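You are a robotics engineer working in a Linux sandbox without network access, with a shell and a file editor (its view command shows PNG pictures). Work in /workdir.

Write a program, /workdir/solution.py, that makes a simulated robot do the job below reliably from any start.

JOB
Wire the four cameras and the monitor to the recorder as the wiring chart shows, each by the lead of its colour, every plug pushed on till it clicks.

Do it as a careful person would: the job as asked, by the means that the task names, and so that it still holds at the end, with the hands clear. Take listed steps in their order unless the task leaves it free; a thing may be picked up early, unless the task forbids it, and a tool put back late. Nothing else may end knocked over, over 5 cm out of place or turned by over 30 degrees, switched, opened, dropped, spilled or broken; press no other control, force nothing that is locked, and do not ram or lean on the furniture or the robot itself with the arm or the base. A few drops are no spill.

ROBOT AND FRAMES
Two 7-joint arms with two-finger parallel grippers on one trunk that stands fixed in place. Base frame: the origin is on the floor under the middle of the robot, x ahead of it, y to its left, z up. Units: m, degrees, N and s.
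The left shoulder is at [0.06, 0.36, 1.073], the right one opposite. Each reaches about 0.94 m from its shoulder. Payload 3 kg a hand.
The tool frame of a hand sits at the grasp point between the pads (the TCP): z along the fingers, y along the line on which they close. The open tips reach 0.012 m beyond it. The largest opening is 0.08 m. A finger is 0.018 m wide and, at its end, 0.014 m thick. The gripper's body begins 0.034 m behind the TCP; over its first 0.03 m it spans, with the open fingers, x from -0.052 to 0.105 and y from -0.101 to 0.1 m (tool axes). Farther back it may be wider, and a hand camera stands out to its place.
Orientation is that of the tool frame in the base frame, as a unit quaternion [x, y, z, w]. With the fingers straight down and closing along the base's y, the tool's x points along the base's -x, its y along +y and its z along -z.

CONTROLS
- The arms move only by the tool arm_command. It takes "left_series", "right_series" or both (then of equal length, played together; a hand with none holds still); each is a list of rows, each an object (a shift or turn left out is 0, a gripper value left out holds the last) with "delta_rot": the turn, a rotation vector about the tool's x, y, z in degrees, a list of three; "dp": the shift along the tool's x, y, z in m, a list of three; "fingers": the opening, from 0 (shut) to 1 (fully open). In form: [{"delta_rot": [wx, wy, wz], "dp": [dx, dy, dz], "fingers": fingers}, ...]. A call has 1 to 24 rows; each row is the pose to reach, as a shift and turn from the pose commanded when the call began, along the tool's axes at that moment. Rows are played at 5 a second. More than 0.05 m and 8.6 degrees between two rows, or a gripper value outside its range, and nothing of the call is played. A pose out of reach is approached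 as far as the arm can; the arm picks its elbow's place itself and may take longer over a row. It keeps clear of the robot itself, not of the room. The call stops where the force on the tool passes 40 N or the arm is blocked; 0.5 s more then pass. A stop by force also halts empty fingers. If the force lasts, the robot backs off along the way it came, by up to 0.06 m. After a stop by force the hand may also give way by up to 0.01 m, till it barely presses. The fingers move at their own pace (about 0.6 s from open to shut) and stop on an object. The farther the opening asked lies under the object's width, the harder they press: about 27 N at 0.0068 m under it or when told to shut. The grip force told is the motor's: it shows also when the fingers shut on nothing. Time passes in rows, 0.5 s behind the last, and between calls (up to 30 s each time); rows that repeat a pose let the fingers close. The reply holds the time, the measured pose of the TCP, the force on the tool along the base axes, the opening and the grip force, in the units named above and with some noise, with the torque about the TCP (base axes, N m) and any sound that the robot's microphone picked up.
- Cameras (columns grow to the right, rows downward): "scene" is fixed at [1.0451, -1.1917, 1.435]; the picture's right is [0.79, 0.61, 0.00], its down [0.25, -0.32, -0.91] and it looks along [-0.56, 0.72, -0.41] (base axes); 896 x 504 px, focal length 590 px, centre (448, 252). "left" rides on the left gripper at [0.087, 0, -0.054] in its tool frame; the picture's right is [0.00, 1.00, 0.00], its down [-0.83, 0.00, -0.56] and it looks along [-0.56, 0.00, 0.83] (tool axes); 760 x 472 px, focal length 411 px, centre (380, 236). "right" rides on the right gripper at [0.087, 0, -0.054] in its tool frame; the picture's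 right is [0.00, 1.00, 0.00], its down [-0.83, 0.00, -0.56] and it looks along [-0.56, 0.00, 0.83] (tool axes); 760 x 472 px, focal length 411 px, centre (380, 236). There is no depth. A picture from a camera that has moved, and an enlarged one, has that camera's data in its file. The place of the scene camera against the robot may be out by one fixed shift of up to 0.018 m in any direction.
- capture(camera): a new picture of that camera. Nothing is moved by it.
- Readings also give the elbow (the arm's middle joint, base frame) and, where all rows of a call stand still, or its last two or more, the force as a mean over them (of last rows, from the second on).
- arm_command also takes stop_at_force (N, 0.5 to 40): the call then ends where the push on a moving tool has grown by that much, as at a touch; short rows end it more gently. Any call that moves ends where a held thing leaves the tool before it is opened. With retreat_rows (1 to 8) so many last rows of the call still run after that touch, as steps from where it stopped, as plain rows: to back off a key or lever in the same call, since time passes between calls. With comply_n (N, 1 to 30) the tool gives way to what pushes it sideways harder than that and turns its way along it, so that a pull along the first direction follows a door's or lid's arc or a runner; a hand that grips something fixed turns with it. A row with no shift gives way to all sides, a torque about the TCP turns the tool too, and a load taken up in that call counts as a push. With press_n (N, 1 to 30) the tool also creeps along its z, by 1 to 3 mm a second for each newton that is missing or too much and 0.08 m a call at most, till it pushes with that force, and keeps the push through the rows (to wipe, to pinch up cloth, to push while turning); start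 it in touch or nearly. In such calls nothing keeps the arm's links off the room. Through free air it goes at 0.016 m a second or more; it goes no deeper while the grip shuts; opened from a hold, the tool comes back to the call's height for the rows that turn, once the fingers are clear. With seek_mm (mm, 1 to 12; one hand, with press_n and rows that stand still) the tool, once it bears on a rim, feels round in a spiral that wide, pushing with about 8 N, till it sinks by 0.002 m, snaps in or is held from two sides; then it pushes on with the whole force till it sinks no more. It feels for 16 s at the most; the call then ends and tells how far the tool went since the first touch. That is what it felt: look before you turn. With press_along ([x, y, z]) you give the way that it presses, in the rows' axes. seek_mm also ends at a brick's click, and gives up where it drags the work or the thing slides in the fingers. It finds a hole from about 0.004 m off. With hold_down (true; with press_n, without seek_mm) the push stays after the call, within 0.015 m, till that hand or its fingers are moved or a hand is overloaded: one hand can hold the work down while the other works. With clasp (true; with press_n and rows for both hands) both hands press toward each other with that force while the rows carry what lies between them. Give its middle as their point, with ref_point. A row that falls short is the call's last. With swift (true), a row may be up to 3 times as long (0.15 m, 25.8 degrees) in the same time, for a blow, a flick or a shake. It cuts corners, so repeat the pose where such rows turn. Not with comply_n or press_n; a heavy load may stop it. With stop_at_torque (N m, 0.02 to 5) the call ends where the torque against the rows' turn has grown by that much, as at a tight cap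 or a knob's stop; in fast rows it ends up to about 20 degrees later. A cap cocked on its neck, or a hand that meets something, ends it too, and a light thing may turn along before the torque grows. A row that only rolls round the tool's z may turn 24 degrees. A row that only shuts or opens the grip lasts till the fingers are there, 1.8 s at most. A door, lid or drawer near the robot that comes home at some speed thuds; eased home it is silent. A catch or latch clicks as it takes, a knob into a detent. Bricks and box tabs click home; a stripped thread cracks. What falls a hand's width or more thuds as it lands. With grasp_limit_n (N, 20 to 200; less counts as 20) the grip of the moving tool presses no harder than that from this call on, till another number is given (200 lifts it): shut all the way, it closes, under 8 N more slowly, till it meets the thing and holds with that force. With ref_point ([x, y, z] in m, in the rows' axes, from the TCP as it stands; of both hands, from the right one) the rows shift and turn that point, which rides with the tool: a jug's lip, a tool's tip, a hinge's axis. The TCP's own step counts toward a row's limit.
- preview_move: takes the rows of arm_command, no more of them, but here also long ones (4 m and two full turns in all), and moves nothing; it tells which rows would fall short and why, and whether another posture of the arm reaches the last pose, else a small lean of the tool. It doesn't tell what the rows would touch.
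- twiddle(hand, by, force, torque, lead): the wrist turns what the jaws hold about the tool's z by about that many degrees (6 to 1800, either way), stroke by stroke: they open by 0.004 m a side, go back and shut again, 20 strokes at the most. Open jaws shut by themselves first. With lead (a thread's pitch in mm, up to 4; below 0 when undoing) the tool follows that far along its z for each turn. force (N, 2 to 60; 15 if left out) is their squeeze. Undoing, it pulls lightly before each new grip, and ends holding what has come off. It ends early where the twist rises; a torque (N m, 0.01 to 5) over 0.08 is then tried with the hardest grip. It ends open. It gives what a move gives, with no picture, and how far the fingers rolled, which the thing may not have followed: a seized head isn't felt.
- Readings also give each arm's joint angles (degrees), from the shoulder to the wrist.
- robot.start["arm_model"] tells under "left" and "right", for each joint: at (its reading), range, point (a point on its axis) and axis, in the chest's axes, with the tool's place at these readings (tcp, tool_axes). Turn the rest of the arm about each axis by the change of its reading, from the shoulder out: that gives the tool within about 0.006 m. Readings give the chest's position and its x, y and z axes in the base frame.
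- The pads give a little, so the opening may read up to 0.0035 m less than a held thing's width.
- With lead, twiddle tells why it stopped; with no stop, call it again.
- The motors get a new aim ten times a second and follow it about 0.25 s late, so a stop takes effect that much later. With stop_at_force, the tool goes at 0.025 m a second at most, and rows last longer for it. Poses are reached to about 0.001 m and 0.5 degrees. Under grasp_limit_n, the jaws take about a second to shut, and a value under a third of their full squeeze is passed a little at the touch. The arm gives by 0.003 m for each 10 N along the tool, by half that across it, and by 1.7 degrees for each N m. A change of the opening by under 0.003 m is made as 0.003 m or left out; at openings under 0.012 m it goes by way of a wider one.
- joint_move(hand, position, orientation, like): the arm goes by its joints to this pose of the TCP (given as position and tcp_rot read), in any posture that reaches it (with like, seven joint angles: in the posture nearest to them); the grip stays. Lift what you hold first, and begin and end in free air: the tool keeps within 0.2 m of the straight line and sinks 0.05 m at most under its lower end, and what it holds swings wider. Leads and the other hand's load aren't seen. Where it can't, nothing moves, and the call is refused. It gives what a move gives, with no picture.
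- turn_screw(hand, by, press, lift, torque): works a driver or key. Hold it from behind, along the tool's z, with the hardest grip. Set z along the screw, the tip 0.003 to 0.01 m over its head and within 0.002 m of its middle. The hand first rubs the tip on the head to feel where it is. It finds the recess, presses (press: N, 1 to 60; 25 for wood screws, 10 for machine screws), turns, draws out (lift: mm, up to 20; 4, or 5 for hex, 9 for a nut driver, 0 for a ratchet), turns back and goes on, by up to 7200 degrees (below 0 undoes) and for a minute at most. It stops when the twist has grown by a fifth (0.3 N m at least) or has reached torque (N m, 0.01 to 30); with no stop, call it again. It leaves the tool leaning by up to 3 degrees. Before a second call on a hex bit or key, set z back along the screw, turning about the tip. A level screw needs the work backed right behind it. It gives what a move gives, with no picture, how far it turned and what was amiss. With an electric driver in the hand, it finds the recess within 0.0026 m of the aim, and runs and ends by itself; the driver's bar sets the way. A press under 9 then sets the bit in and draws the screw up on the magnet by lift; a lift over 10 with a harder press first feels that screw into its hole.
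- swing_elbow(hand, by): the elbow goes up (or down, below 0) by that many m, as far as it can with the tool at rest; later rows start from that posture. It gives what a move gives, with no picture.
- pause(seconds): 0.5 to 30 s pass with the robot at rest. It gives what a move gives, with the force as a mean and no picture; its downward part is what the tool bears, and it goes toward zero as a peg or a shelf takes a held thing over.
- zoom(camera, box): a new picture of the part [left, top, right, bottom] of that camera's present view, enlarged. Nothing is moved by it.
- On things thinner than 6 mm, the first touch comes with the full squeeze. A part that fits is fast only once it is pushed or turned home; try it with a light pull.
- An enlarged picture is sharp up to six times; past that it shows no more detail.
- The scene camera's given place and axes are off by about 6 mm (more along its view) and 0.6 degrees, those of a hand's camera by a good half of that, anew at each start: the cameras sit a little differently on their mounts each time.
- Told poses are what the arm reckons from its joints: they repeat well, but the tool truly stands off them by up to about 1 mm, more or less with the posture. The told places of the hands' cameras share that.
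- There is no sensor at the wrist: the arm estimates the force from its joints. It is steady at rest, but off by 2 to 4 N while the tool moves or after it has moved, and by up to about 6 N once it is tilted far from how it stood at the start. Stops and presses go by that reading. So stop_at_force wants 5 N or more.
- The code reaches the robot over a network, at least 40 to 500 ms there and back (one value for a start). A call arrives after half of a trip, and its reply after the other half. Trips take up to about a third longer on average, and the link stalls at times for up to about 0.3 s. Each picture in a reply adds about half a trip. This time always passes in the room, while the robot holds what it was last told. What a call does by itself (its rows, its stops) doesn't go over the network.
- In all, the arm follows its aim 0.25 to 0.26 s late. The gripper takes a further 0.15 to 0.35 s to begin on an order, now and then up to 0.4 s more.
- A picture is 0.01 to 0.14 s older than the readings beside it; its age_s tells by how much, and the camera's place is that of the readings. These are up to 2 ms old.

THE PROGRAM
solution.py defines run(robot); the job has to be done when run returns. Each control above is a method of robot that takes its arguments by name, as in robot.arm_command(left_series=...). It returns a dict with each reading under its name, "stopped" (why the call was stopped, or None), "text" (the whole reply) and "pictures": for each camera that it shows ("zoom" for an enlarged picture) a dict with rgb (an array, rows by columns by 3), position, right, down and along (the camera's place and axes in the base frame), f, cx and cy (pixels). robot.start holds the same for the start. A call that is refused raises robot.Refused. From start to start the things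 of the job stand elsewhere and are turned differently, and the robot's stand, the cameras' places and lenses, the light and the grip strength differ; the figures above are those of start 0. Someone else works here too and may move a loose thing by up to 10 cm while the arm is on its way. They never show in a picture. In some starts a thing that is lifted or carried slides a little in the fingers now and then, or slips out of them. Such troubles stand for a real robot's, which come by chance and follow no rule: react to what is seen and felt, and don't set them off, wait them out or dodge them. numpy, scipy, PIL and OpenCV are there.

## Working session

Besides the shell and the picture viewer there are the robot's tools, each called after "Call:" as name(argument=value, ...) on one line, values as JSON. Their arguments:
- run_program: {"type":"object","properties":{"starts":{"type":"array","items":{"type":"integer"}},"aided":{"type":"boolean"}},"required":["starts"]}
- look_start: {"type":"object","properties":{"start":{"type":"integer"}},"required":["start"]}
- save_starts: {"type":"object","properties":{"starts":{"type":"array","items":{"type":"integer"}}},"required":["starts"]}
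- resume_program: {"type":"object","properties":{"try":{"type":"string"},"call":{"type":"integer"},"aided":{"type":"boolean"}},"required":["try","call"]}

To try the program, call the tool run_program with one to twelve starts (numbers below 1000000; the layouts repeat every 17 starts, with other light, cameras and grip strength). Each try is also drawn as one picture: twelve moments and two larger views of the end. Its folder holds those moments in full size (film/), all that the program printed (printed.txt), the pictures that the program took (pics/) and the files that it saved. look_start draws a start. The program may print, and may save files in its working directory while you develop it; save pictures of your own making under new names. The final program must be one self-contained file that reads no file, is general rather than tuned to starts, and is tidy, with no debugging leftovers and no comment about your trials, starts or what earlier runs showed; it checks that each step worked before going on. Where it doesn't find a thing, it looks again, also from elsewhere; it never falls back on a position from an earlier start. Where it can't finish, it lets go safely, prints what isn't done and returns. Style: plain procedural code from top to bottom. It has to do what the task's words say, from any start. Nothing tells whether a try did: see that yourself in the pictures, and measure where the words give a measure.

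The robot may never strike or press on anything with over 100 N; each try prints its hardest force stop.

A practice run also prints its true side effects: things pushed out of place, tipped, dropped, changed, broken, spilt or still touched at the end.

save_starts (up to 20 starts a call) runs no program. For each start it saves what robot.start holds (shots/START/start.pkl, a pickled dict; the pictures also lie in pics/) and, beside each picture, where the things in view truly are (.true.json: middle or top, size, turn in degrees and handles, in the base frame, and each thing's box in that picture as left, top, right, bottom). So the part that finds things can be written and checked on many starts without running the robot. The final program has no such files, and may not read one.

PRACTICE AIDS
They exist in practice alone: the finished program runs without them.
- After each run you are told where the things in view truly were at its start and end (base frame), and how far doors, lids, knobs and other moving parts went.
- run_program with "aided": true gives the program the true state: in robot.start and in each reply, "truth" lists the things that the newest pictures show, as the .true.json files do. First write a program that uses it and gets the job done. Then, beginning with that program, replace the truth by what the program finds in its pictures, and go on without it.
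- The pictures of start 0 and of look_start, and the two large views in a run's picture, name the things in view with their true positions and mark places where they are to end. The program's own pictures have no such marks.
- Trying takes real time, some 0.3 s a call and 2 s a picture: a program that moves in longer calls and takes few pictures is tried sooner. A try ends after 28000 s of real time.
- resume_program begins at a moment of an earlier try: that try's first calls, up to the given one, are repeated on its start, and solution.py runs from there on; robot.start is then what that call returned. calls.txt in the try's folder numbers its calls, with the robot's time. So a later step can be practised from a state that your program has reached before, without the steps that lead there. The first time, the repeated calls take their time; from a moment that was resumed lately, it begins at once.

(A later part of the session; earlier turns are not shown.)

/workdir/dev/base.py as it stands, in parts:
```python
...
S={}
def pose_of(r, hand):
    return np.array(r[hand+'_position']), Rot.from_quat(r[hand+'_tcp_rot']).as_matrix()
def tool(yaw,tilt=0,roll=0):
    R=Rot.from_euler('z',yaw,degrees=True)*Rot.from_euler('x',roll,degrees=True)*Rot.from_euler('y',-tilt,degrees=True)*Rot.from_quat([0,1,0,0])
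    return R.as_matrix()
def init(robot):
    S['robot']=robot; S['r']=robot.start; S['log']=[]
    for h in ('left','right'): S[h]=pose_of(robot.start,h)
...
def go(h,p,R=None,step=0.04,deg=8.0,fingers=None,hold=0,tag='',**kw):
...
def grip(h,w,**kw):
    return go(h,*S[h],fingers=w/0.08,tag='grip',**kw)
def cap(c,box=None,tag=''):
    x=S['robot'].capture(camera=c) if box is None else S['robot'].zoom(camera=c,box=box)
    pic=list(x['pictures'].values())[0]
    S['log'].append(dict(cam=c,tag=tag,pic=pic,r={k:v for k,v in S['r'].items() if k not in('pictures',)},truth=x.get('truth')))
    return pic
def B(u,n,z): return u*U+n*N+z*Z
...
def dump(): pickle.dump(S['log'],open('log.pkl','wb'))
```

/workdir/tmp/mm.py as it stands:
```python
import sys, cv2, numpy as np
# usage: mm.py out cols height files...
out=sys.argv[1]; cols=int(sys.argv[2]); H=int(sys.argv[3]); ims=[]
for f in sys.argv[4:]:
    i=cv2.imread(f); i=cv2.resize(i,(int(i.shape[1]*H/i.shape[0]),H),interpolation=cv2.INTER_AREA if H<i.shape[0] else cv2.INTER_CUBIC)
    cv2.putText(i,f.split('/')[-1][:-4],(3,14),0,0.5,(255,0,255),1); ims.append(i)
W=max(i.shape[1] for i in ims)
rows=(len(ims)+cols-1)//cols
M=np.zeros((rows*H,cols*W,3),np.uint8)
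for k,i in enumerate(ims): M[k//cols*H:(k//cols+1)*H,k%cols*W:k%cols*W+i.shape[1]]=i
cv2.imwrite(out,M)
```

```bash
cd /workdir; cat > dev/e2.py <<'E'
def exact(h,p,R,**kw):
    go(h,p,R,hold=1,**kw); S[h]=pose_of(S['r'],h)
    if np.linalg.norm(S[h][0]-p)>0.0005: go(h,p,R,hold=1)
def tr(name):
    x=S['log'][-1]['truth']
    print('   truth',[(unz(t['centre']),t.get('tilt')) for t in x if t['name']==name+' patch plug'])
def unz(P):
    P=np.array(P); return np.round([P@U-0.435,P@N-0.532,P[2]-0.74],4).tolist()
def run(robot):
    init(robot); S['scene']=robot.start['pictures']['scene']
    h='right'; th=10
    go('left',[0.25,0.62,1.15],tool(60))
    P=np.array([0.755,-0.354,0.748]); d=U
    go(h,P+[0,0,0.08],tool(-45,th),fingers=0.03/0.08)
    exact(h,P-0.001*d+[0,0,0.03],tool(-45,th))
    exact(h,P-0.001*d+[0,0,0.0065],tool(-45,th))
    grip(h,0); cap(h,tag='gripped')
    p=S[h][0]; off=0.0065
    go(h,p+[0,0,0.05],step=0.02)
    sock=B(0.585,0.532,0.774)
    go(h,sock-0.05*N+[0,0,0.04],tool(45,th),step=0.025)
    for du,dz,dyaw,dp,press in [(0,0,0,0,12),(0,0,0,0,20),(3,0,0,0,20),(0,-3,0,0,20),(-4,3,0,0,20),(0,0,8,0,20),(0,0,0,8,20),(0,0,0,-8,20),(0,0,15,0,20),(6,0,0,0,20)]:
        print('=== ',du,dz,dyaw,dp,press)
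        R=tool(45+dyaw,th+dp); R0=tool(45,th)
        tip=R0.T@(0.026*N-[0,0,off])
        p=sock-0.006*N+du*0.001*U+[0,0,dz*0.001]-R@tip
        exact(h,p,R,step=0.01,tag='pre'); cap(h,tag='pre')
        r=go(h,S[h][0],hold=2,press_n=press,seek_mm=4,press_along=(R.T@N).tolist(),tag='seek')
        print('   tip',unz(S[h][0]+S[h][1]@tip))
        cap(h,tag='in'); tr('red')
        for k in range(4):
            r=go(h,S[h][0]-0.0015*N,hold=1,tag='pull')
        go(h,S[h][0]-0.016*N,step=0.004,hold=1,tag='out')
        S[h]=pose_of(S['r'],h)
    dump()
E
sed -i 's/ q={r\[h+._joint angles.\]}//' dev/base.py; cat dev/base.py dev/e2.py > solution.py
```

```text
(no output)
```

Call:
run_program(starts=[0], aided=true)

```text
start 0: the program ran to its end; ended at 169 s after 107 calls; force stops 0; side effects: trial lead red b is still touched; picture: runs/004_start0/film.png
truly, at the start (base frame, m): yellow patch lead middle [0.734, -0.061, 0.744]; yellow patch plug middle [0.614, 0.11, 0.748], turned -125.0 degrees; yellow patch plug middle [0.876, -0.214, 0.748], turned 31.0 degrees; blue patch lead middle [0.688, 0.026, 0.743]; blue patch plug middle [0.532, 0.156, 0.748], turned 17.0 degrees; blue patch plug middle [0.827, -0.118, 0.748], turned 5.0 degrees; red patch lead middle [0.608, -0.204, 0.743]; red patch plug middle [0.46, -0.055, 0.748], turned 35.0 degrees; red patch plug middle [0.755, -0.354, 0.748], turned 35.0 degrees; green patch lead middle [0.6, -0.062, 0.743]; green patch plug middle [0.451, 0.086, 0.748], turned 38.0 degrees; green patch plug middle [0.749, -0.21, 0.748], turned 38.0 degrees; white patch lead middle [0.604, -0.137, 0.743]; white patch plug middle [0.459, 0.015, 0.748], turned 36.0 degrees; white patch plug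 middle [0.749, -0.289, 0.748], turned 36.0 degrees; wiring chart middle [0.918, 0.224, 0.873], turned -52.0 degrees
truly, at the end (base frame, m): yellow patch lead middle [0.734, -0.061, 0.744]; yellow patch plug middle [0.614, 0.11, 0.748], turned -125.0 degrees; yellow patch plug middle [0.876, -0.214, 0.748], turned 31.0 degrees; blue patch lead middle [0.688, 0.026, 0.743]; blue patch plug middle [0.532, 0.156, 0.748], turned 17.0 degrees; blue patch plug middle [0.827, -0.118, 0.748], turned 5.0 degrees; red patch lead middle [0.596, -0.119, 0.75]; red patch plug middle [0.43, -0.025, 0.748], turned 26.0 degrees; red patch plug middle [0.764, -0.064, 0.772], turned -108.0 degrees; green patch lead middle [0.6, -0.062, 0.743]; green patch plug middle [0.451, 0.086, 0.748], turned 38.0 degrees; green patch plug middle [0.749, -0.21, 0.748], turned 45.0 degrees; white patch lead middle [0.604, -0.137, 0.743]; white patch plug middle [0.459, 0.015, 0.748], turned 37.0 degrees; white patch plug middle [0.749, -0.289, 0.748], turned 38.0 degrees; wiring chart middle [0.918, 0.224, 0.873], turned -52.0 degrees
]
   truth [([-0.1126, -0.2449, 0.008], 90), ([0.1568, -0.0193, 0.032], 95)]
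pull t=145.8 right unz=[0.5922 0.5129 0.7768] err=[ 0.8  1.  -0.1] [ 0.    0.01 -0.16] F=[1.7, 0.0, 0.4] T=[0.06, -0.06, -0.07] w=0.0158 g=26.7 stop=None
pull t=146.9 right unz=[0.5923 0.5105 0.7767] err=[ 0.2  0.2 -0.2] [0. 0. 0.] F=[-0.7, -1.1, 0.7] T=[0.01, -0.01, -0.06] w=0.0158 g=26.7 stop=None
pull t=148.0 right unz=[0.5921 0.5091 0.7765] err=[ 0.2  0.5 -0.4] [0. 0. 0.] F=[-0.1, -0.1, 0.2] T=[0.05, 0.1, 0.07] w=0.0158 g=26.8 stop=None
pull t=149.1 right unz=[0.5925 0.5076 0.7765] err=[ 0.4  0.2 -0.4] [0. 0. 0.] F=[-0.1, -0.4, 1.0] T=[0.05, 0.08, -0.01] w=0.0158 g=27.2 stop=None
out t=150.8 right unz=[0.5926 0.4914 0.7764] err=[ 0.4 -0.  -0.5] [0. 0. 0.] F=[0.3, -0.2, 0.1] T=[0.01, 0.12, 0.01] w=0.0158 g=26.6 stop=None
===  6 0 0 0 20
pre t=152.1 right unz=[0.5914 0.5005 0.7805] err=[0.6 0.  0. ] [0.04 0.08 0.11] F=[-1.6, -1.0, 0.9] T=[0.12, -0.13, 0.06] w=0.0158 g=26.5 stop=None
 t=153.2 right unz=[0.5906 0.4999 0.7803] err=[-0.4  0.1 -0.2] [0.15 0.12 0.11] F=[-0.8, -0.5, 1.5] T=[-0.06, -0.04, 0.01] w=0.0158 g=27.0 stop=None
seek t=162.2 right unz=[0.5861 0.5176 0.7779] err=[ 8.9 15.9 -2.6] [-1.04  0.73  0.76] F=[-3.9, -2.4, 1.6] T=[0.01, -0.19, 0.11] w=0.0158 g=26.7 stop=stopped in row 3 (right hand): it sank and bears again, or is held from two sides; the commanded pose is now the measured one
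     ['the right tool went since the first touch: [0.0045, 0.011, -0.0017]', 'heard: snap', 'stopped in row 3 (right hand): it sank and bears again, or is held from two sides; the commanded pose is now the measured one']
   tip [0.1507, 0.0115, 0.0308]
   truth [([-0.1126, -0.2449, 0.008], 90), ([0.1505, -0.0144, 0.033], 92)]
pull t=163.7 right unz=[0.586  0.5175 0.7779] err=[1.  1.1 0. ] [ 0.15 -0.07  0.05] F=[0.2, 0.1, 0.4] T=[0.01, -0.22, 0.09] w=0.0158 g=26.6 stop=None
pull t=164.8 right unz=[0.586  0.5174 0.7779] err=[1.9 2.  0. ] [ 0.2  -0.17  0.05] F=[3.2, 1.8, -0.3] T=[0.02, -0.2, 0.08] w=0.0158 g=27.4 stop=None
pull t=165.9 right unz=[0.5861 0.5165 0.7777] err=[ 2.4  2.4 -0.2] [ 0.24 -0.28  0.04] F=[6.5, 5.5, -1.2] T=[-0.07, -0.11, 0.05] w=0.0158 g=27.1 stop=None
pull t=167.0 right unz=[0.5861 0.5154 0.7777] err=[ 2.7  2.6 -0.2] [ 0.24 -0.28  0.04] F=[7.2, 5.4, -0.9] T=[0.02, -0.1, -0.08] w=0.0158 g=26.7 stop=None
out t=168.7 right unz=[0.5859 0.496  0.7771] err=[ 0.2  0.4 -0.8] [0. 0. 0.] F=[0.7, 1.0, 1.7] T=[-0.15, 0.11, 0.09] w=0.0158 g=27.2 stop=None
     ['heard: pop']
```

```bash
cd /workdir; R=runs/004_start0; sed -e 's/stop=stopped in row . (right hand)//; s/; the commanded pose is now the measured one//g; s/right unz=//; s/T=\[[^]]*\]//' $R/printed.txt | grep -v '^ t=\|^pre' | cut -c1-200; python3 tmp/mm.py tmp/a.png 4 300 $(ls $R/pics/*.png | tail -n +4)
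```

```text
grip t=12.9 [0.7831 0.2834 0.7539] err=[-0.2 -0.  -0.6] [ 0.33  0.29 -0.46] F=[-0.2, -2.1, 2.3]  w=0.0166 g=26.9 stop=None
===  0 0 0 0 12
seek t=32.7 [0.5865 0.5131 0.7773] err=[10.3  8.2 -3.2] [-0.21  1.05  1.24] F=[-3.1, -0.8, 1.9]  w=0.0162 g=26.7 : it sank and bears again, or is held from two sides
     ['the right tool went since the first touch: [0.0031, 0.002, -0.0022]', 'stopped in row 3 (right hand): it sank and bears again, or is held from two sides']
   tip [0.1508, 0.007, 0.0304]
   truth [([-0.1133, -0.2442, 0.008], 90), ([0.1505, -0.0186, 0.032], 95)]
pull t=34.1 [0.5864 0.513  0.7773] err=[1.  1.1 0. ] [ 0.04 -0.11 -0.  ] F=[0.5, 1.2, 0.8]  w=0.0162 g=27.1 stop=None
pull t=35.1 [0.5864 0.5129 0.7773] err=[1.9 2.  0. ] [ 0.09 -0.21 -0.01] F=[5.0, 5.4, -0.9]  w=0.0162 g=27.3 stop=None
pull t=36.2 [0.5866 0.5084 0.7773] err=[-0.  -0.2  0. ] [0. 0. 0.] F=[-2.1, 1.0, 1.4]  w=0.0162 g=26.9 stop=None
pull t=37.3 [0.5879 0.507  0.7772] err=[ 0.9 -1.1 -0.1] [0. 0. 0.] F=[-1.0, -0.1, 0.4]  w=0.0162 g=27.4 stop=None
out t=39.0 [0.5873 0.4907 0.7768] err=[ 0.4 -0.8 -0.5] [0. 0. 0.] F=[0.8, -0.2, 1.1]  w=0.0162 g=27.0 stop=None
===  0 0 0 0 20
seek t=46.9 [0.5856 0.5165 0.7779] err=[12.1 11.2 -2.6] [-0.97  1.04 -0.09] F=[-4.4, -3.1, 2.1]  w=0.0162 g=26.8 : it sank and bears again, or is held from two sides
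     ['the right tool went since the first touch: [0.0077, 0.0076, -0.0024]', 'heard: snap', 'stopped in row 3 (right hand): it sank and bears again, or is held from two sides']
   tip [0.1507, 0.0103, 0.0308]
   truth [([-0.1133, -0.2442, 0.008], 90), ([0.1498, -0.0151, 0.033], 94)]
pull t=48.3 [0.5856 0.5165 0.7778] err=[ 1.1  1.2 -0.1] [ 0.16 -0.06 -0.1 ] F=[0.2, -0.9, 1.0]  w=0.0162 g=27.2 stop=None
pull t=49.4 [0.5856 0.5164 0.7778] err=[ 2.   2.1 -0.1] [ 0.16 -0.06 -0.1 ] F=[3.6, 1.2, -0.1]  w=0.0162 g=26.7 stop=None
pull t=50.5 [0.5856 0.5152 0.7777] err=[ 2.3  2.3 -0.2] [ 0.15 -0.06  0.  ] F=[6.7, 4.4, -0.7]  w=0.0162 g=27.5 stop=None
pull t=51.6 [0.5855 0.5141 0.7777] err=[ 2.4  2.6 -0.2] [ 0.15 -0.06  0.  ] F=[7.3, 5.0, -0.5]  w=0.0162 g=27.0 stop=None
out t=53.3 [0.5857 0.4946 0.7776] err=[ 0.2  0.1 -0.3] [0.11 0.04 0.01] F=[-0.4, 1.0, 1.8]  w=0.0162 g=27.0 stop=None
     ['heard: pop']
===  3 0 0 0 20
seek t=60.4 [0.586  0.5168 0.778 ] err=[10.2 13.  -2.5] [-0.78  1.15  0.7 ] F=[-2.4, -3.7, 1.0]  w=0.0162 g=26.8 : it sank and bears again, or is held from two sides
     ['the right tool went since the first touch: [0.0056, 0.0096, -0.0014]', 'heard: snap', 'stopped in row 3 (right hand): it sank and bears again, or is held from two sides']
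   tip [0.1507, 0.0107, 0.0309]
   truth [([-0.1133, -0.2442, 0.008], 90), ([0.1505, -0.0144, 0.033], 93)]
pull t=61.7 [0.586  0.5168 0.778 ] err=[1.1 1.1 0. ] [ 0.15 -0.07  0.05] F=[2.1, -0.5, -0.1]  w=0.0162 g=27.1 stop=None
pull t=62.9 [0.5859 0.5166 0.778 ] err=[1.9 2.  0. ] [ 0.2  -0.17  0.05] F=[5.7, 1.5, -1.1]  w=0.0162 g=26.9 stop=None
pull t=63.9 [0.5859 0.5152 0.7781] err=[2.  2.1 0.1] [ 0.2  -0.17  0.05] F=[8.4, 4.2, -1.2]  w=0.0162 g=26.7 stop=None
pull t=65.0 [0.5858 0.5138 0.7781] err=[1.9 2.2 0.1] [ 0.2  -0.17  0.05] F=[9.2, 4.8, -1.3]  w=0.0162 g=26.7 stop=None
out t=66.7 [0.5858 0.495  0.7778] err=[-0.   0.3 -0.2] [ 0.15 -0.07  0.05] F=[1.0, 0.0, 0.5]  w=0.0162 g=27.4 stop=None
     ['heard: pop']
===  0 -3 0 0 20
seek t=73.9 [0.5857 0.5167 0.778 ] err=[12.3 11.3  0.5] [-0.6   0.44 -0.06] F=[-2.9, -3.2, 1.9]  w=0.0162 g=26.7 : it sank and bears again, or is held from two sides
     ['the right tool went since the first touch: [0.0048, 0.0048, 0.0004]', 'heard: snap', 'stopped in row 3 (right hand): it sank and bears again, or is held from two sides']
   tip [0.1507, 0.0106, 0.0312]
   truth [([-0.1133, -0.2442, 0.008], 90), ([0.1498, -0.0151, 0.033], 94)]
pull t=75.3 [0.5856 0.5166 0.778 ] err=[1.  1.1 0. ] [ 0.15 -0.06  0.01] F=[1.8, -0.3, 0.4]  w=0.0162 g=27.5 stop=None
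pull t=76.4 [0.5856 0.5163 0.7779] err=[ 1.7  1.9 -0.1] [ 0.14 -0.31 -0.12] F=[7.6, 2.9, -1.3]  w=0.0162 g=27.0 stop=None
pull t=77.5 [0.5855 0.5151 0.7777] err=[ 1.9  2.2 -0.3] [ 0.24 -0.27 -0.  ] F=[7.3, 4.8, -0.8]  w=0.0162 g=27.1 stop=None
pull t=78.6 [0.5855 0.5135 0.7775] err=[ 1.8  2.1 -0.5] [ 0.1  -0.21 -0.11] F=[8.9, 4.5, -0.7]  w=0.0162 g=27.0 stop=None
out t=80.3 [0.5856 0.4953 0.7775] err=[ 0.4  0.6 -0.5] [ 0.04 -0.11 -0.  ] F=[0.1, 0.4, 1.0]  w=0.0162 g=27.2 stop=None
     ['heard: pop']
===  -4 3 0 0 20
seek t=89.4 [0.5841 0.5168 0.7893] err=[14.   9.7  5.8] [-0.42  1.12  0.35] F=[-3.2, -0.7, 0.9]  w=0.0158 g=27.7 : it sank and bears again, or is held from two sides
     ['the right tool went since the first touch: [0.0095, 0.0058, 0.0059]', 'stopped in row 3 (right hand): it sank and bears again, or is held from two sides']
   tip [0.1489, 0.0106, 0.0423]
   truth [([-0.1133, -0.2442, 0.008], 90), ([0.1484, -0.0151, 0.044], 94)]
pull t=90.8 [0.5842 0.516  0.7895] err=[0.7 0.5 0.2] [0. 0. 0.] F=[-1.7, 0.3, 1.0]  w=0.0158 g=26.8 stop=None
pull t=91.9 [0.5846 0.5141 0.7893] err=[ 0.6 -0.1  0. ] [0. 0. 0.] F=[-1.4, 0.8, 1.4]  w=0.0158 g=27.3 stop=None
pull t=93.0 [0.5842 0.5125 0.7892] err=[ 0.3  0.1 -0.1] [0. 0. 0.] F=[0.0, 1.2, 0.9]  w=0.0158 g=26.1 stop=None
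pull t=94.1 [0.584  0.5117 0.7891] err=[ 0.6  0.7 -0.2] [0. 0. 0.] F=[0.1, 0.7, 1.1]  w=0.0158 g=26.5 stop=None
out t=95.8 [0.5841 0.4953 0.7895] err=[0.4 0.4 0.2] [0. 0. 0.] F=[-0.5, 0.7, 1.0]  w=0.0158 g=26.7 stop=None
===  0 0 8 0 20
seek t=104.8 [0.5889 0.5151 0.7774] err=[10.7 10.3 -3.1] [-0.77  1.28  0.18] F=[1.8, -1.0, -0.6]  w=0.0158 g=26.8 : it sank and bears again, or is held from two sides
     ['the right tool went since the first touch: [0.006, 0.0065, -0.0029]', 'stopped in row 3 (right hand): it sank and bears again, or is held from two sides']
   tip [0.1501, 0.0086, 0.0303]
   truth [([-0.1133, -0.2442, 0.008], 90), ([0.1533, -0.0172, 0.033], 94)]
pull t=106.2 [0.5889 0.5151 0.7774] err=[1.1 1.1 0. ] [ 0.15 -0.05  0.  ] F=[4.4, 2.4, -1.5]  w=0.0158 g=27.5 stop=None
pull t=107.3 [0.5887 0.5139 0.7772] err=[ 1.2  1.4 -0.2] [ 0.11 -0.2  -0.11] F=[8.1, 4.5, -1.9]  w=0.0158 g=27.1 stop=None
pull t=108.4 [0.5891 0.5093 0.7774] err=[-0.7 -1.   0. ] [-0.   -0.01  0.15] F=[0.3, 0.3, 0.3]  w=0.0158 g=27.3 stop=None
pull t=109.5 [0.5892 0.508  0.7772] err=[-0.6 -1.  -0.2] [0. 0. 0.] F=[0.6, 0.0, 0.7]  w=0.0158 g=26.7 stop=None
out t=111.2 [0.5892 0.4921 0.7767] err=[-0.4 -0.9 -0.7] [0. 0. 0.] F=[-0.7, 1.7, 0.5]  w=0.0158 g=27.5 stop=None
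===  0 0 0 8 20
seek t=117.4 [0.5858 0.5123 0.7733] err=[ 9.7  8.6 -3.5] [-0.39  0.5   0.47] F=[-2.5, -1.7, 1.5]  w=0.0158 g=27.5 : it sank and bears again, or is held from two sides
     ['the right tool went since the first touch: [0.004, 0.0035, -0.0017]', 'stopped in row 3 (right hand): it sank and bears again, or is held from two sides']
   tip [0.1506, 0.0069, 0.0302]
   truth [([-0.1133, -0.2442, 0.008], 90), ([0.1505, -0.0186, 0.028], 103)]
pull t=118.8 [0.5858 0.5122 0.7733] err=[1.  1.1 0. ] [0. 0. 0.] F=[0.8, 0.3, 1.4]  w=0.0158 g=26.9 stop=None
pull t=119.9 [0.5858 0.5098 0.7729] err=[ 0.3  0.3 -0.4] [0. 0. 0.] F=[-1.2, -0.4, 1.9]  w=0.0158 g=27.4 stop=None
pull t=120.9 [0.5859 0.5084 0.773 ] err=[ 0.5  0.4 -0.3] [ 0.16 -0.08  0.05] F=[0.8, -0.3, 1.7]  w=0.0158 g=26.9 stop=None
pull t=122.0 [0.5863 0.5068 0.7729] err=[ 0.6  0.  -0.4] [ 0.16 -0.08  0.05] F=[-0.1, 0.5, 2.3]  w=0.0158 g=27.0 stop=None
out t=123.7 [0.5857 0.4905 0.7729] err=[ 0.1  0.3 -0.4] [0. 0. 0.] F=[0.3, -0.3, 1.1]  w=0.0158 g=27.1 stop=None
===  0 0 0 -8 20
seek t=132.9 [0.5857 0.5181 0.7797] err=[12.6 11.6 -4.4] [-0.65  0.98 -0.25] F=[-3.7, -3.4, 0.7]  w=0.0158 g=27.2 : it sank and bears again, or is held from two sides
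     ['the right tool went since the first touch: [0.0073, 0.0071, -0.0039]', 'heard: snap', 'stopped in row 3 (right hand): it sank and bears again, or is held from two sides']
   tip [0.1507, 0.0108, 0.0293]
   truth [([-0.114, -0.2449, 0.008], 90), ([0.1498, -0.0151, 0.035], 87)]
pull t=134.3 [0.5857 0.5181 0.7797] err=[1.1 1.1 0. ] [ 0.04 -0.11 -0.  ] F=[1.2, 0.1, -0.9]  w=0.0158 g=26.9 stop=None
pull t=135.4 [0.5856 0.5179 0.7797] err=[1.9 2.  0. ] [ 0.09 -0.21 -0.05] F=[5.0, 2.5, -2.1]  w=0.0158 g=27.7 stop=None
pull t=136.5 [0.5858 0.5162 0.7797] err=[1.9 1.8 0. ] [ 0.09 -0.21 -0.  ] F=[6.5, 5.2, -1.3]  w=0.0158 g=27.0 stop=None
pull t=137.6 [0.5853 0.5148 0.7799] err=[1.6 2.1 0.2] [ 0.09 -0.21 -0.05] F=[7.9, 4.7, -1.7]  w=0.0158 g=27.0 stop=None
out t=139.3 [0.5858 0.4962 0.7796] err=[ 0.2  0.1 -0.1] [0. 0. 0.] F=[0.1, 1.3, 0.3]  w=0.0158 g=27.1 stop=None
     ['heard: pop']
===  0 0 15 0 20
seek t=144.4 [0.5923 0.5131 0.7769] err=[ 9.   8.1 -4. ] [-0.81  0.82  0.8 ] F=[-2.1, -2.4, 0.8]  w=0.0158 g=27.2 : it sank and bears again, or is held from two sides
     ['the right tool went since the first touch: [0.0042, 0.0042, -0.0026]', 'stopped in row 3 (right hand): it sank and bears again, or is held from two sides']
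   tip [0.1503, 0.0061, 0.03]
   truth [([-0.1126, -0.2449, 0.008], 90), ([0.1568, -0.0193, 0.032], 95)]
pull t=145.8 [0.5922 0.5129 0.7768] err=[ 0.8  1.  -0.1] [ 0.    0.01 -0.16] F=[1.7, 0.0, 0.4]  w=0.0158 g=26.7 stop=None
pull t=146.9 [0.5923 0.5105 0.7767] err=[ 0.2  0.2 -0.2] [0. 0. 0.] F=[-0.7, -1.1, 0.7]  w=0.0158 g=26.7 stop=None
pull t=148.0 [0.5921 0.5091 0.7765] err=[ 0.2  0.5 -0.4] [0. 0. 0.] F=[-0.1, -0.1, 0.2]  w=0.0158 g=26.8 stop=None
pull t=149.1 [0.5925 0.5076 0.7765] err=[ 0.4  0.2 -0.4] [0. 0. 0.] F=[-0.1, -0.4, 1.0]  w=0.0158 g=27.2 stop=None
out t=150.8 [0.5926 0.4914 0.7764] err=[ 0.4 -0.  -0.5] [0. 0. 0.] F=[0.3, -0.2, 0.1]  w=0.0158 g=26.6 stop=None
===  6 0 0 0 20
seek t=162.2 [0.5861 0.5176 0.7779] err=[ 8.9 15.9 -2.6] [-1.04  0.73  0.76] F=[-3.9, -2.4, 1.6]  w=0.0158 g=26.7 : it sank and bears again, or is held from two sides
     ['the right tool went since the first touch: [0.0045, 0.011, -0.0017]', 'heard: snap', 'stopped in row 3 (right hand): it sank and bears again, or is held from two sides']
   tip [0.1507, 0.0115, 0.0308]
   truth [([-0.1126, -0.2449, 0.008], 90), ([0.1505, -0.0144, 0.033], 92)]
pull t=163.7 [0.586  0.5175 0.7779] err=[1.  1.1 0. ] [ 0.15 -0.07  0.05] F=[0.2, 0.1, 0.4]  w=0.0158 g=26.6 stop=None
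pull t=164.8 [0.586  0.5174 0.7779] err=[1.9 2.  0. ] [ 0.2  -0.17  0.05] F=[3.2, 1.8, -0.3]  w=0.0158 g=27.4 stop=None
pull t=165.9 [0.5861 0.5165 0.7777] err=[ 2.4  2.4 -0.2] [ 0.24 -0.28  0.04] F=[6.5, 5.5, -1.2]  w=0.0158 g=27.1 stop=None
pull t=167.0 [0.5861 0.5154 0.7777] err=[ 2.7  2.6 -0.2] [ 0.24 -0.28  0.04] F=[7.2, 5.4, -0.9]  w=0.0158 g=26.7 stop=None
out t=168.7 [0.5859 0.496  0.7771] err=[ 0.2  0.4 -0.8] [0. 0. 0.] F=[0.7, 1.0, 1.7]  w=0.0158 g=27.2 stop=None
     ['heard: pop']
```

View /workdir/tmp/a.png

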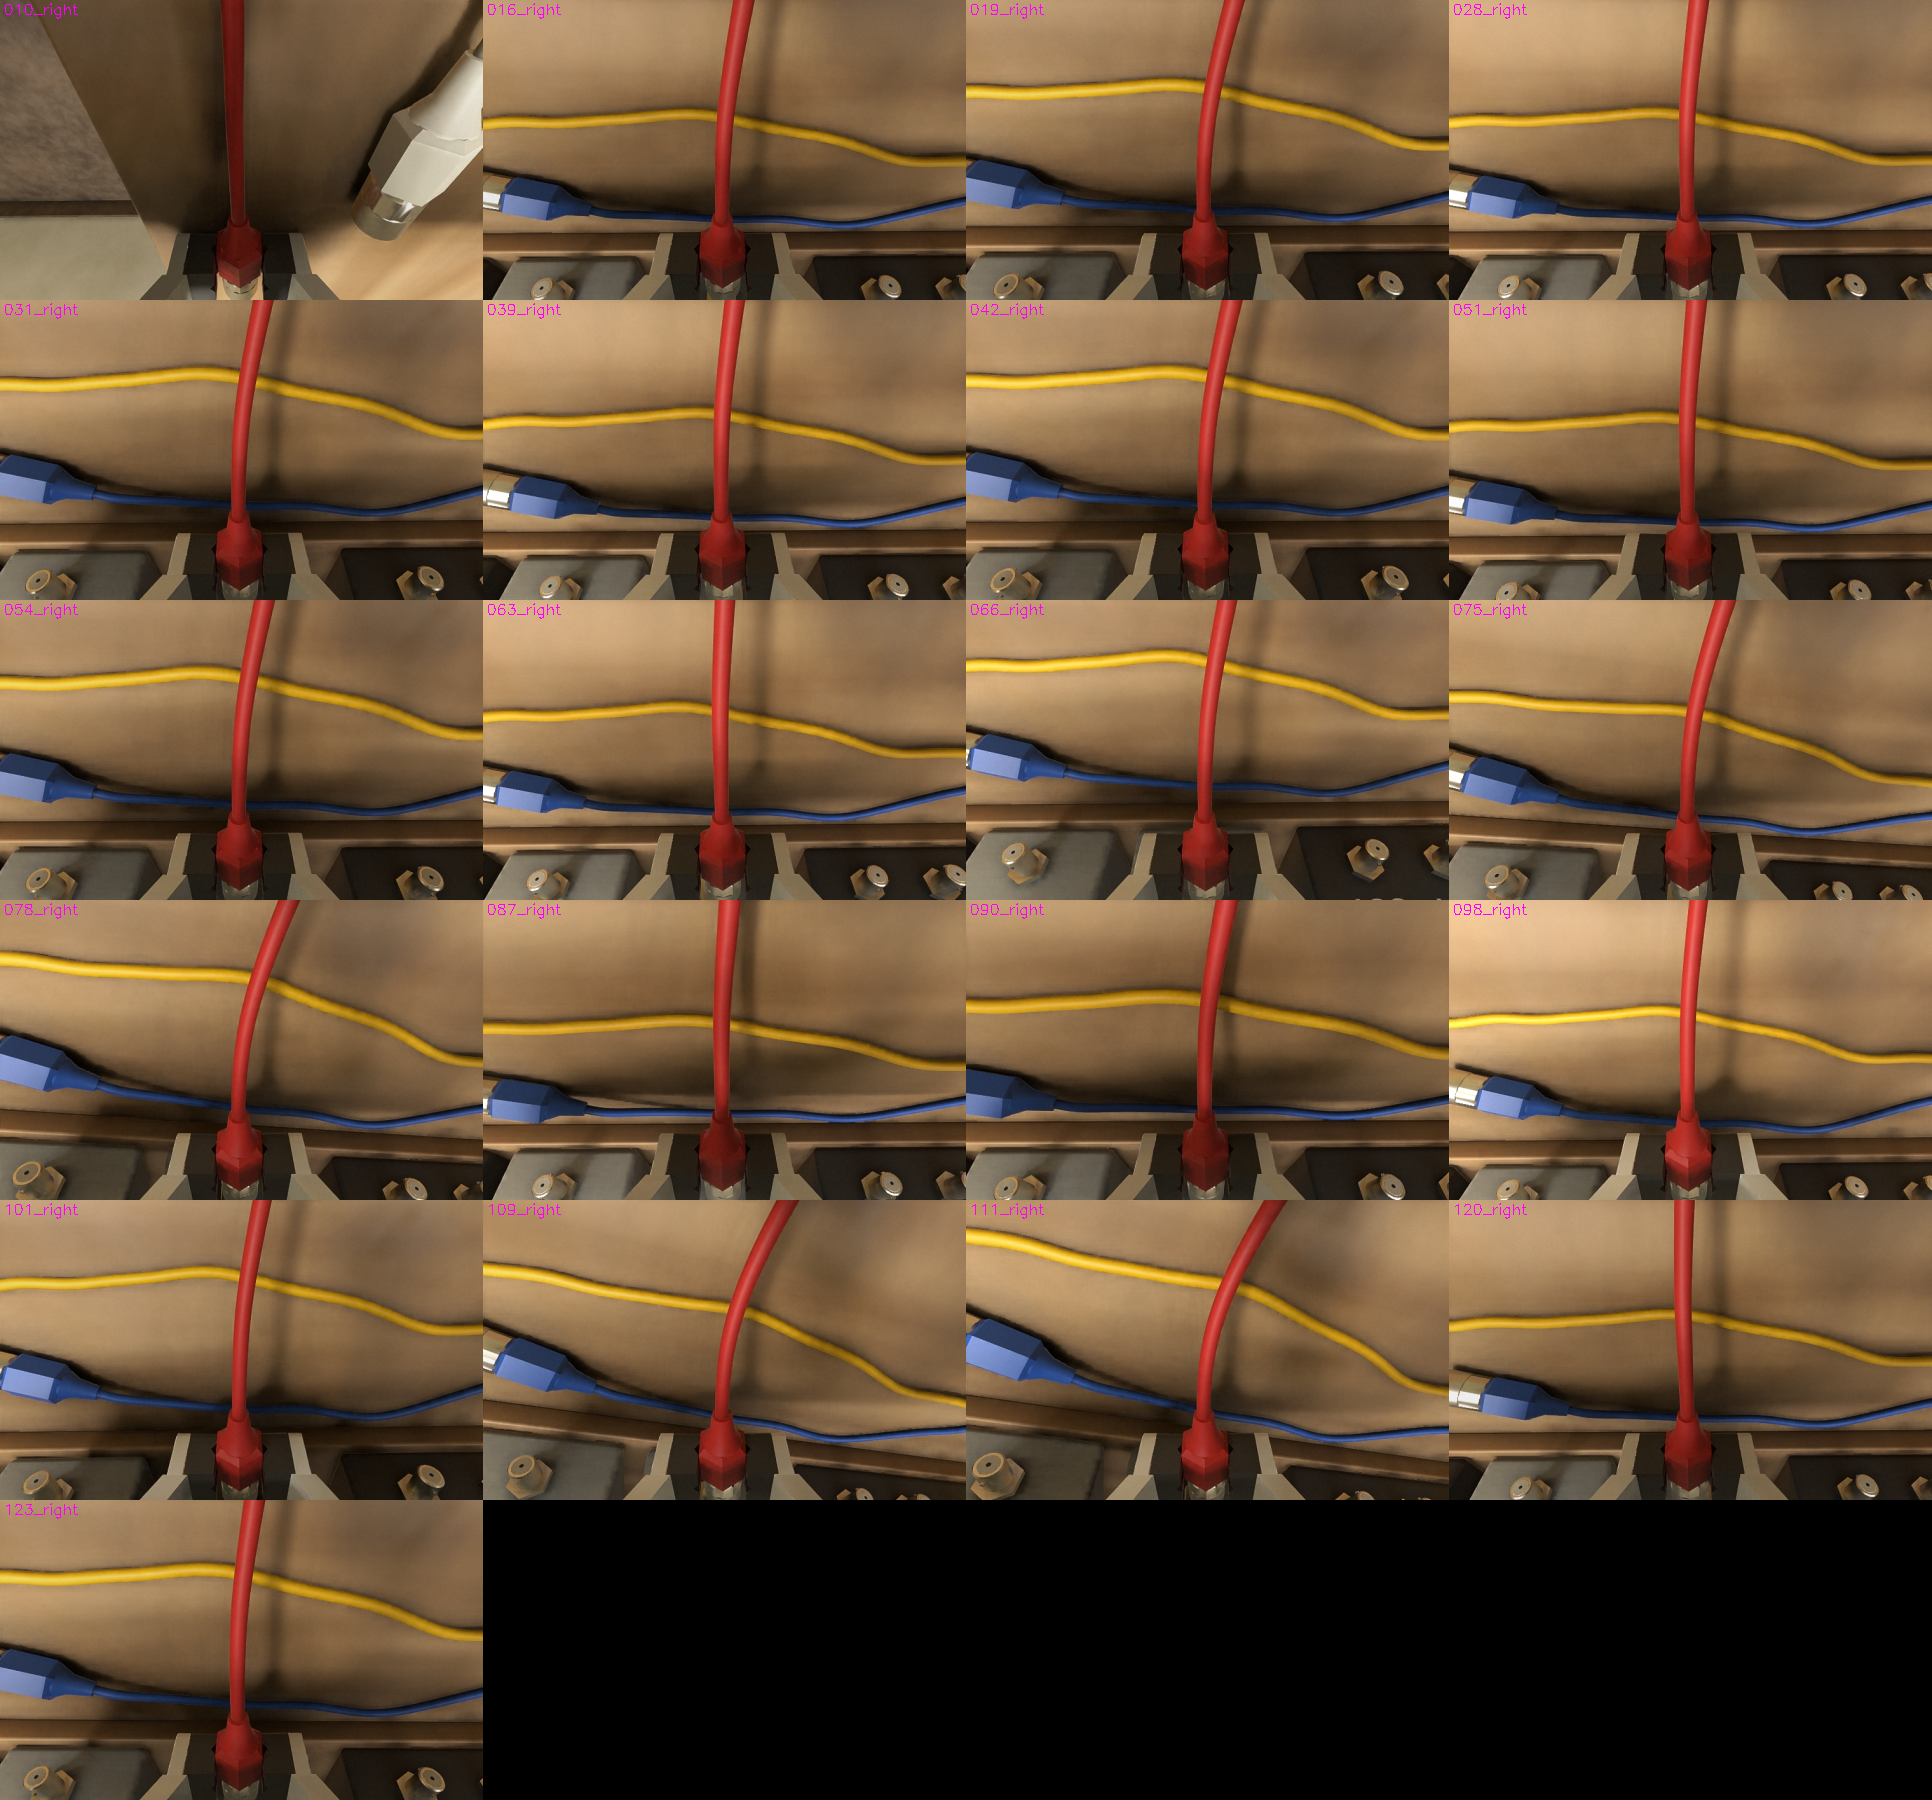

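```bash
cd /workdir; ls; ls dev tmp runs shots | head -100; cat dev/base.py; cat dev/e2.py
```

```text
dev
pics
runs
shots
solution.py
start0
tmp
dev:
base.py
e1.py
e2.py

runs:
002_start0
003_start0
004_start0

shots:
0
1
10
11
12
13
14
15
16
2
3
4
5
6
7
8
9

tmp:
a.png
b.png
cam.py
crop.py
m0.png
m1.png
m2.png
m3.png
m4.png
mm.py
mont.py
t1.py
t2.py
t3.py
t4.py
import numpy as np, time, pickle, cv2
from scipy.spatial.transform import Rotation as Rot
U=np.array([1,-1,0])/2**.5; N=np.array([1,1,0])/2**.5; Z=np.array([0,0,1.])
S={}
def pose_of(r, hand):
    return np.array(r[hand+'_position']), Rot.from_quat(r[hand+'_tcp_rot']).as_matrix()
def tool(yaw,tilt=0,roll=0):
    R=Rot.from_euler('z',yaw,degrees=True)*Rot.from_euler('x',roll,degrees=True)*Rot.from_euler('y',-tilt,degrees=True)*Rot.from_quat([0,1,0,0])
    return R.as_matrix()
def init(robot):
    S['robot']=robot; S['r']=robot.start; S['log']=[]
    for h in ('left','right'): S[h]=pose_of(robot.start,h)
def brief(h,r,tag=''):
    p,R=pose_of(r,h); pc,Rc=S[h]
    print(f"{tag} t={r['time']} {h} unz={np.round([p@U,p@N,p[2]],4)} err={np.round((p-pc)*1000,1)} {np.round(Rot.from_matrix(R@Rc.T).as_rotvec(degrees=True),2)} F={r[h+'_contact_force']} T={r[h+'_torque']} w={r[h+'_gripper_width']} g={r[h+'_grip_force']} stop={r['stopped']}")
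    ex=[l for l in r['text'].split('\n') if not l.startswith(('left_','right_','chest','time','left joints','right joints'))]
    if ex: print('    ',ex)
def go(h,p,R=None,step=0.04,deg=8.0,fingers=None,hold=0,tag='',**kw):
    p0,R0=S[h]; p=np.array(p,float)
    if R is None: R=R0
    dp=R0.T@(p-p0); rv=Rot.from_matrix(R0.T@R).as_rotvec(degrees=True)
    n=int(max(1,np.ceil(np.linalg.norm(dp)/step),np.ceil(np.linalg.norm(rv)/deg)))
    n=min(n,24-hold)
    rows=[dict(dp=(dp*min(k,n)/n).tolist(),delta_rot=(rv*min(k,n)/n).tolist()) for k in range(1,n+1+hold)]
    if fingers is not None:
        for x in rows: x['fingers']=fingers
    r=S['robot'].arm_command(**{h+'_series':rows},**kw); S['r']=r
    S[h]=(p,R); brief(h,r,tag)
    if r['stopped'] or 'press_n' in kw: S[h]=pose_of(r,h)
    return r
def grip(h,w,**kw):
    return go(h,*S[h],fingers=w/0.08,tag='grip',**kw)
def cap(c,box=None,tag=''):
    x=S['robot'].capture(camera=c) if box is None else S['robot'].zoom(camera=c,box=box)
    pic=list(x['pictures'].values())[0]
    S['log'].append(dict(cam=c,tag=tag,pic=pic,r={k:v for k,v in S['r'].items() if k not in('pictures',)},truth=x.get('truth')))
    return pic
def B(u,n,z): return u*U+n*N+z*Z
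def proj(c,P):
    d=np.asarray(P)-c['position']; z=d@c['along']; return np.stack([c['cx']+c['f']*(d@c['right'])/z,c['cy']+c['f']*(d@c['down'])/z],-1)
def scene_at(P,half=45):
    x,y=proj(S['scene'],P); x=float(np.clip(x,half*1.6,896-half*1.6)); y=float(np.clip(y,half,504-half))
    return cap('scene',[int(x-half*1.6),int(y-half),int(x+half*1.6),int(y+half)])
def dump(): pickle.dump(S['log'],open('log.pkl','wb'))
def exact(h,p,R,**kw):
    go(h,p,R,hold=1,**kw); S[h]=pose_of(S['r'],h)
    if np.linalg.norm(S[h][0]-p)>0.0005: go(h,p,R,hold=1)
def tr(name):
    x=S['log'][-1]['truth']
    print('   truth',[(unz(t['centre']),t.get('tilt')) for t in x if t['name']==name+' patch plug'])
def unz(P):
    P=np.array(P); return np.round([P@U-0.435,P@N-0.532,P[2]-0.74],4).tolist()
def run(robot):
    init(robot); S['scene']=robot.start['pictures']['scene']
    h='right'; th=10
    go('left',[0.25,0.62,1.15],tool(60))
    P=np.array([0.755,-0.354,0.748]); d=U
    go(h,P+[0,0,0.08],tool(-45,th),fingers=0.03/0.08)
    exact(h,P-0.001*d+[0,0,0.03],tool(-45,th))
    exact(h,P-0.001*d+[0,0,0.0065],tool(-45,th))
    grip(h,0); cap(h,tag='gripped')
    p=S[h][0]; off=0.0065
    go(h,p+[0,0,0.05],step=0.02)
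    sock=B(0.585,0.532,0.774)
    go(h,sock-0.05*N+[0,0,0.04],tool(45,th),step=0.025)
    for du,dz,dyaw,dp,press in [(0,0,0,0,12),(0,0,0,0,20),(3,0,0,0,20),(0,-3,0,0,20),(-4,3,0,0,20),(0,0,8,0,20),(0,0,0,8,20),(0,0,0,-8,20),(0,0,15,0,20),(6,0,0,0,20)]:
        print('=== ',du,dz,dyaw,dp,press)
        R=tool(45+dyaw,th+dp); R0=tool(45,th)
        tip=R0.T@(0.026*N-[0,0,off])
        p=sock-0.006*N+du*0.001*U+[0,0,dz*0.001]-R@tip
        exact(h,p,R,step=0.01,tag='pre'); cap(h,tag='pre')
        r=go(h,S[h][0],hold=2,press_n=press,seek_mm=4,press_along=(R.T@N).tolist(),tag='seek')
        print('   tip',unz(S[h][0]+S[h][1]@tip))
        cap(h,tag='in'); tr('red')
        for k in range(4):
            r=go(h,S[h][0]-0.0015*N,hold=1,tag='pull')
        go(h,S[h][0]-0.016*N,step=0.004,hold=1,tag='out')
        S[h]=pose_of(S['r'],h)
    dump()
```

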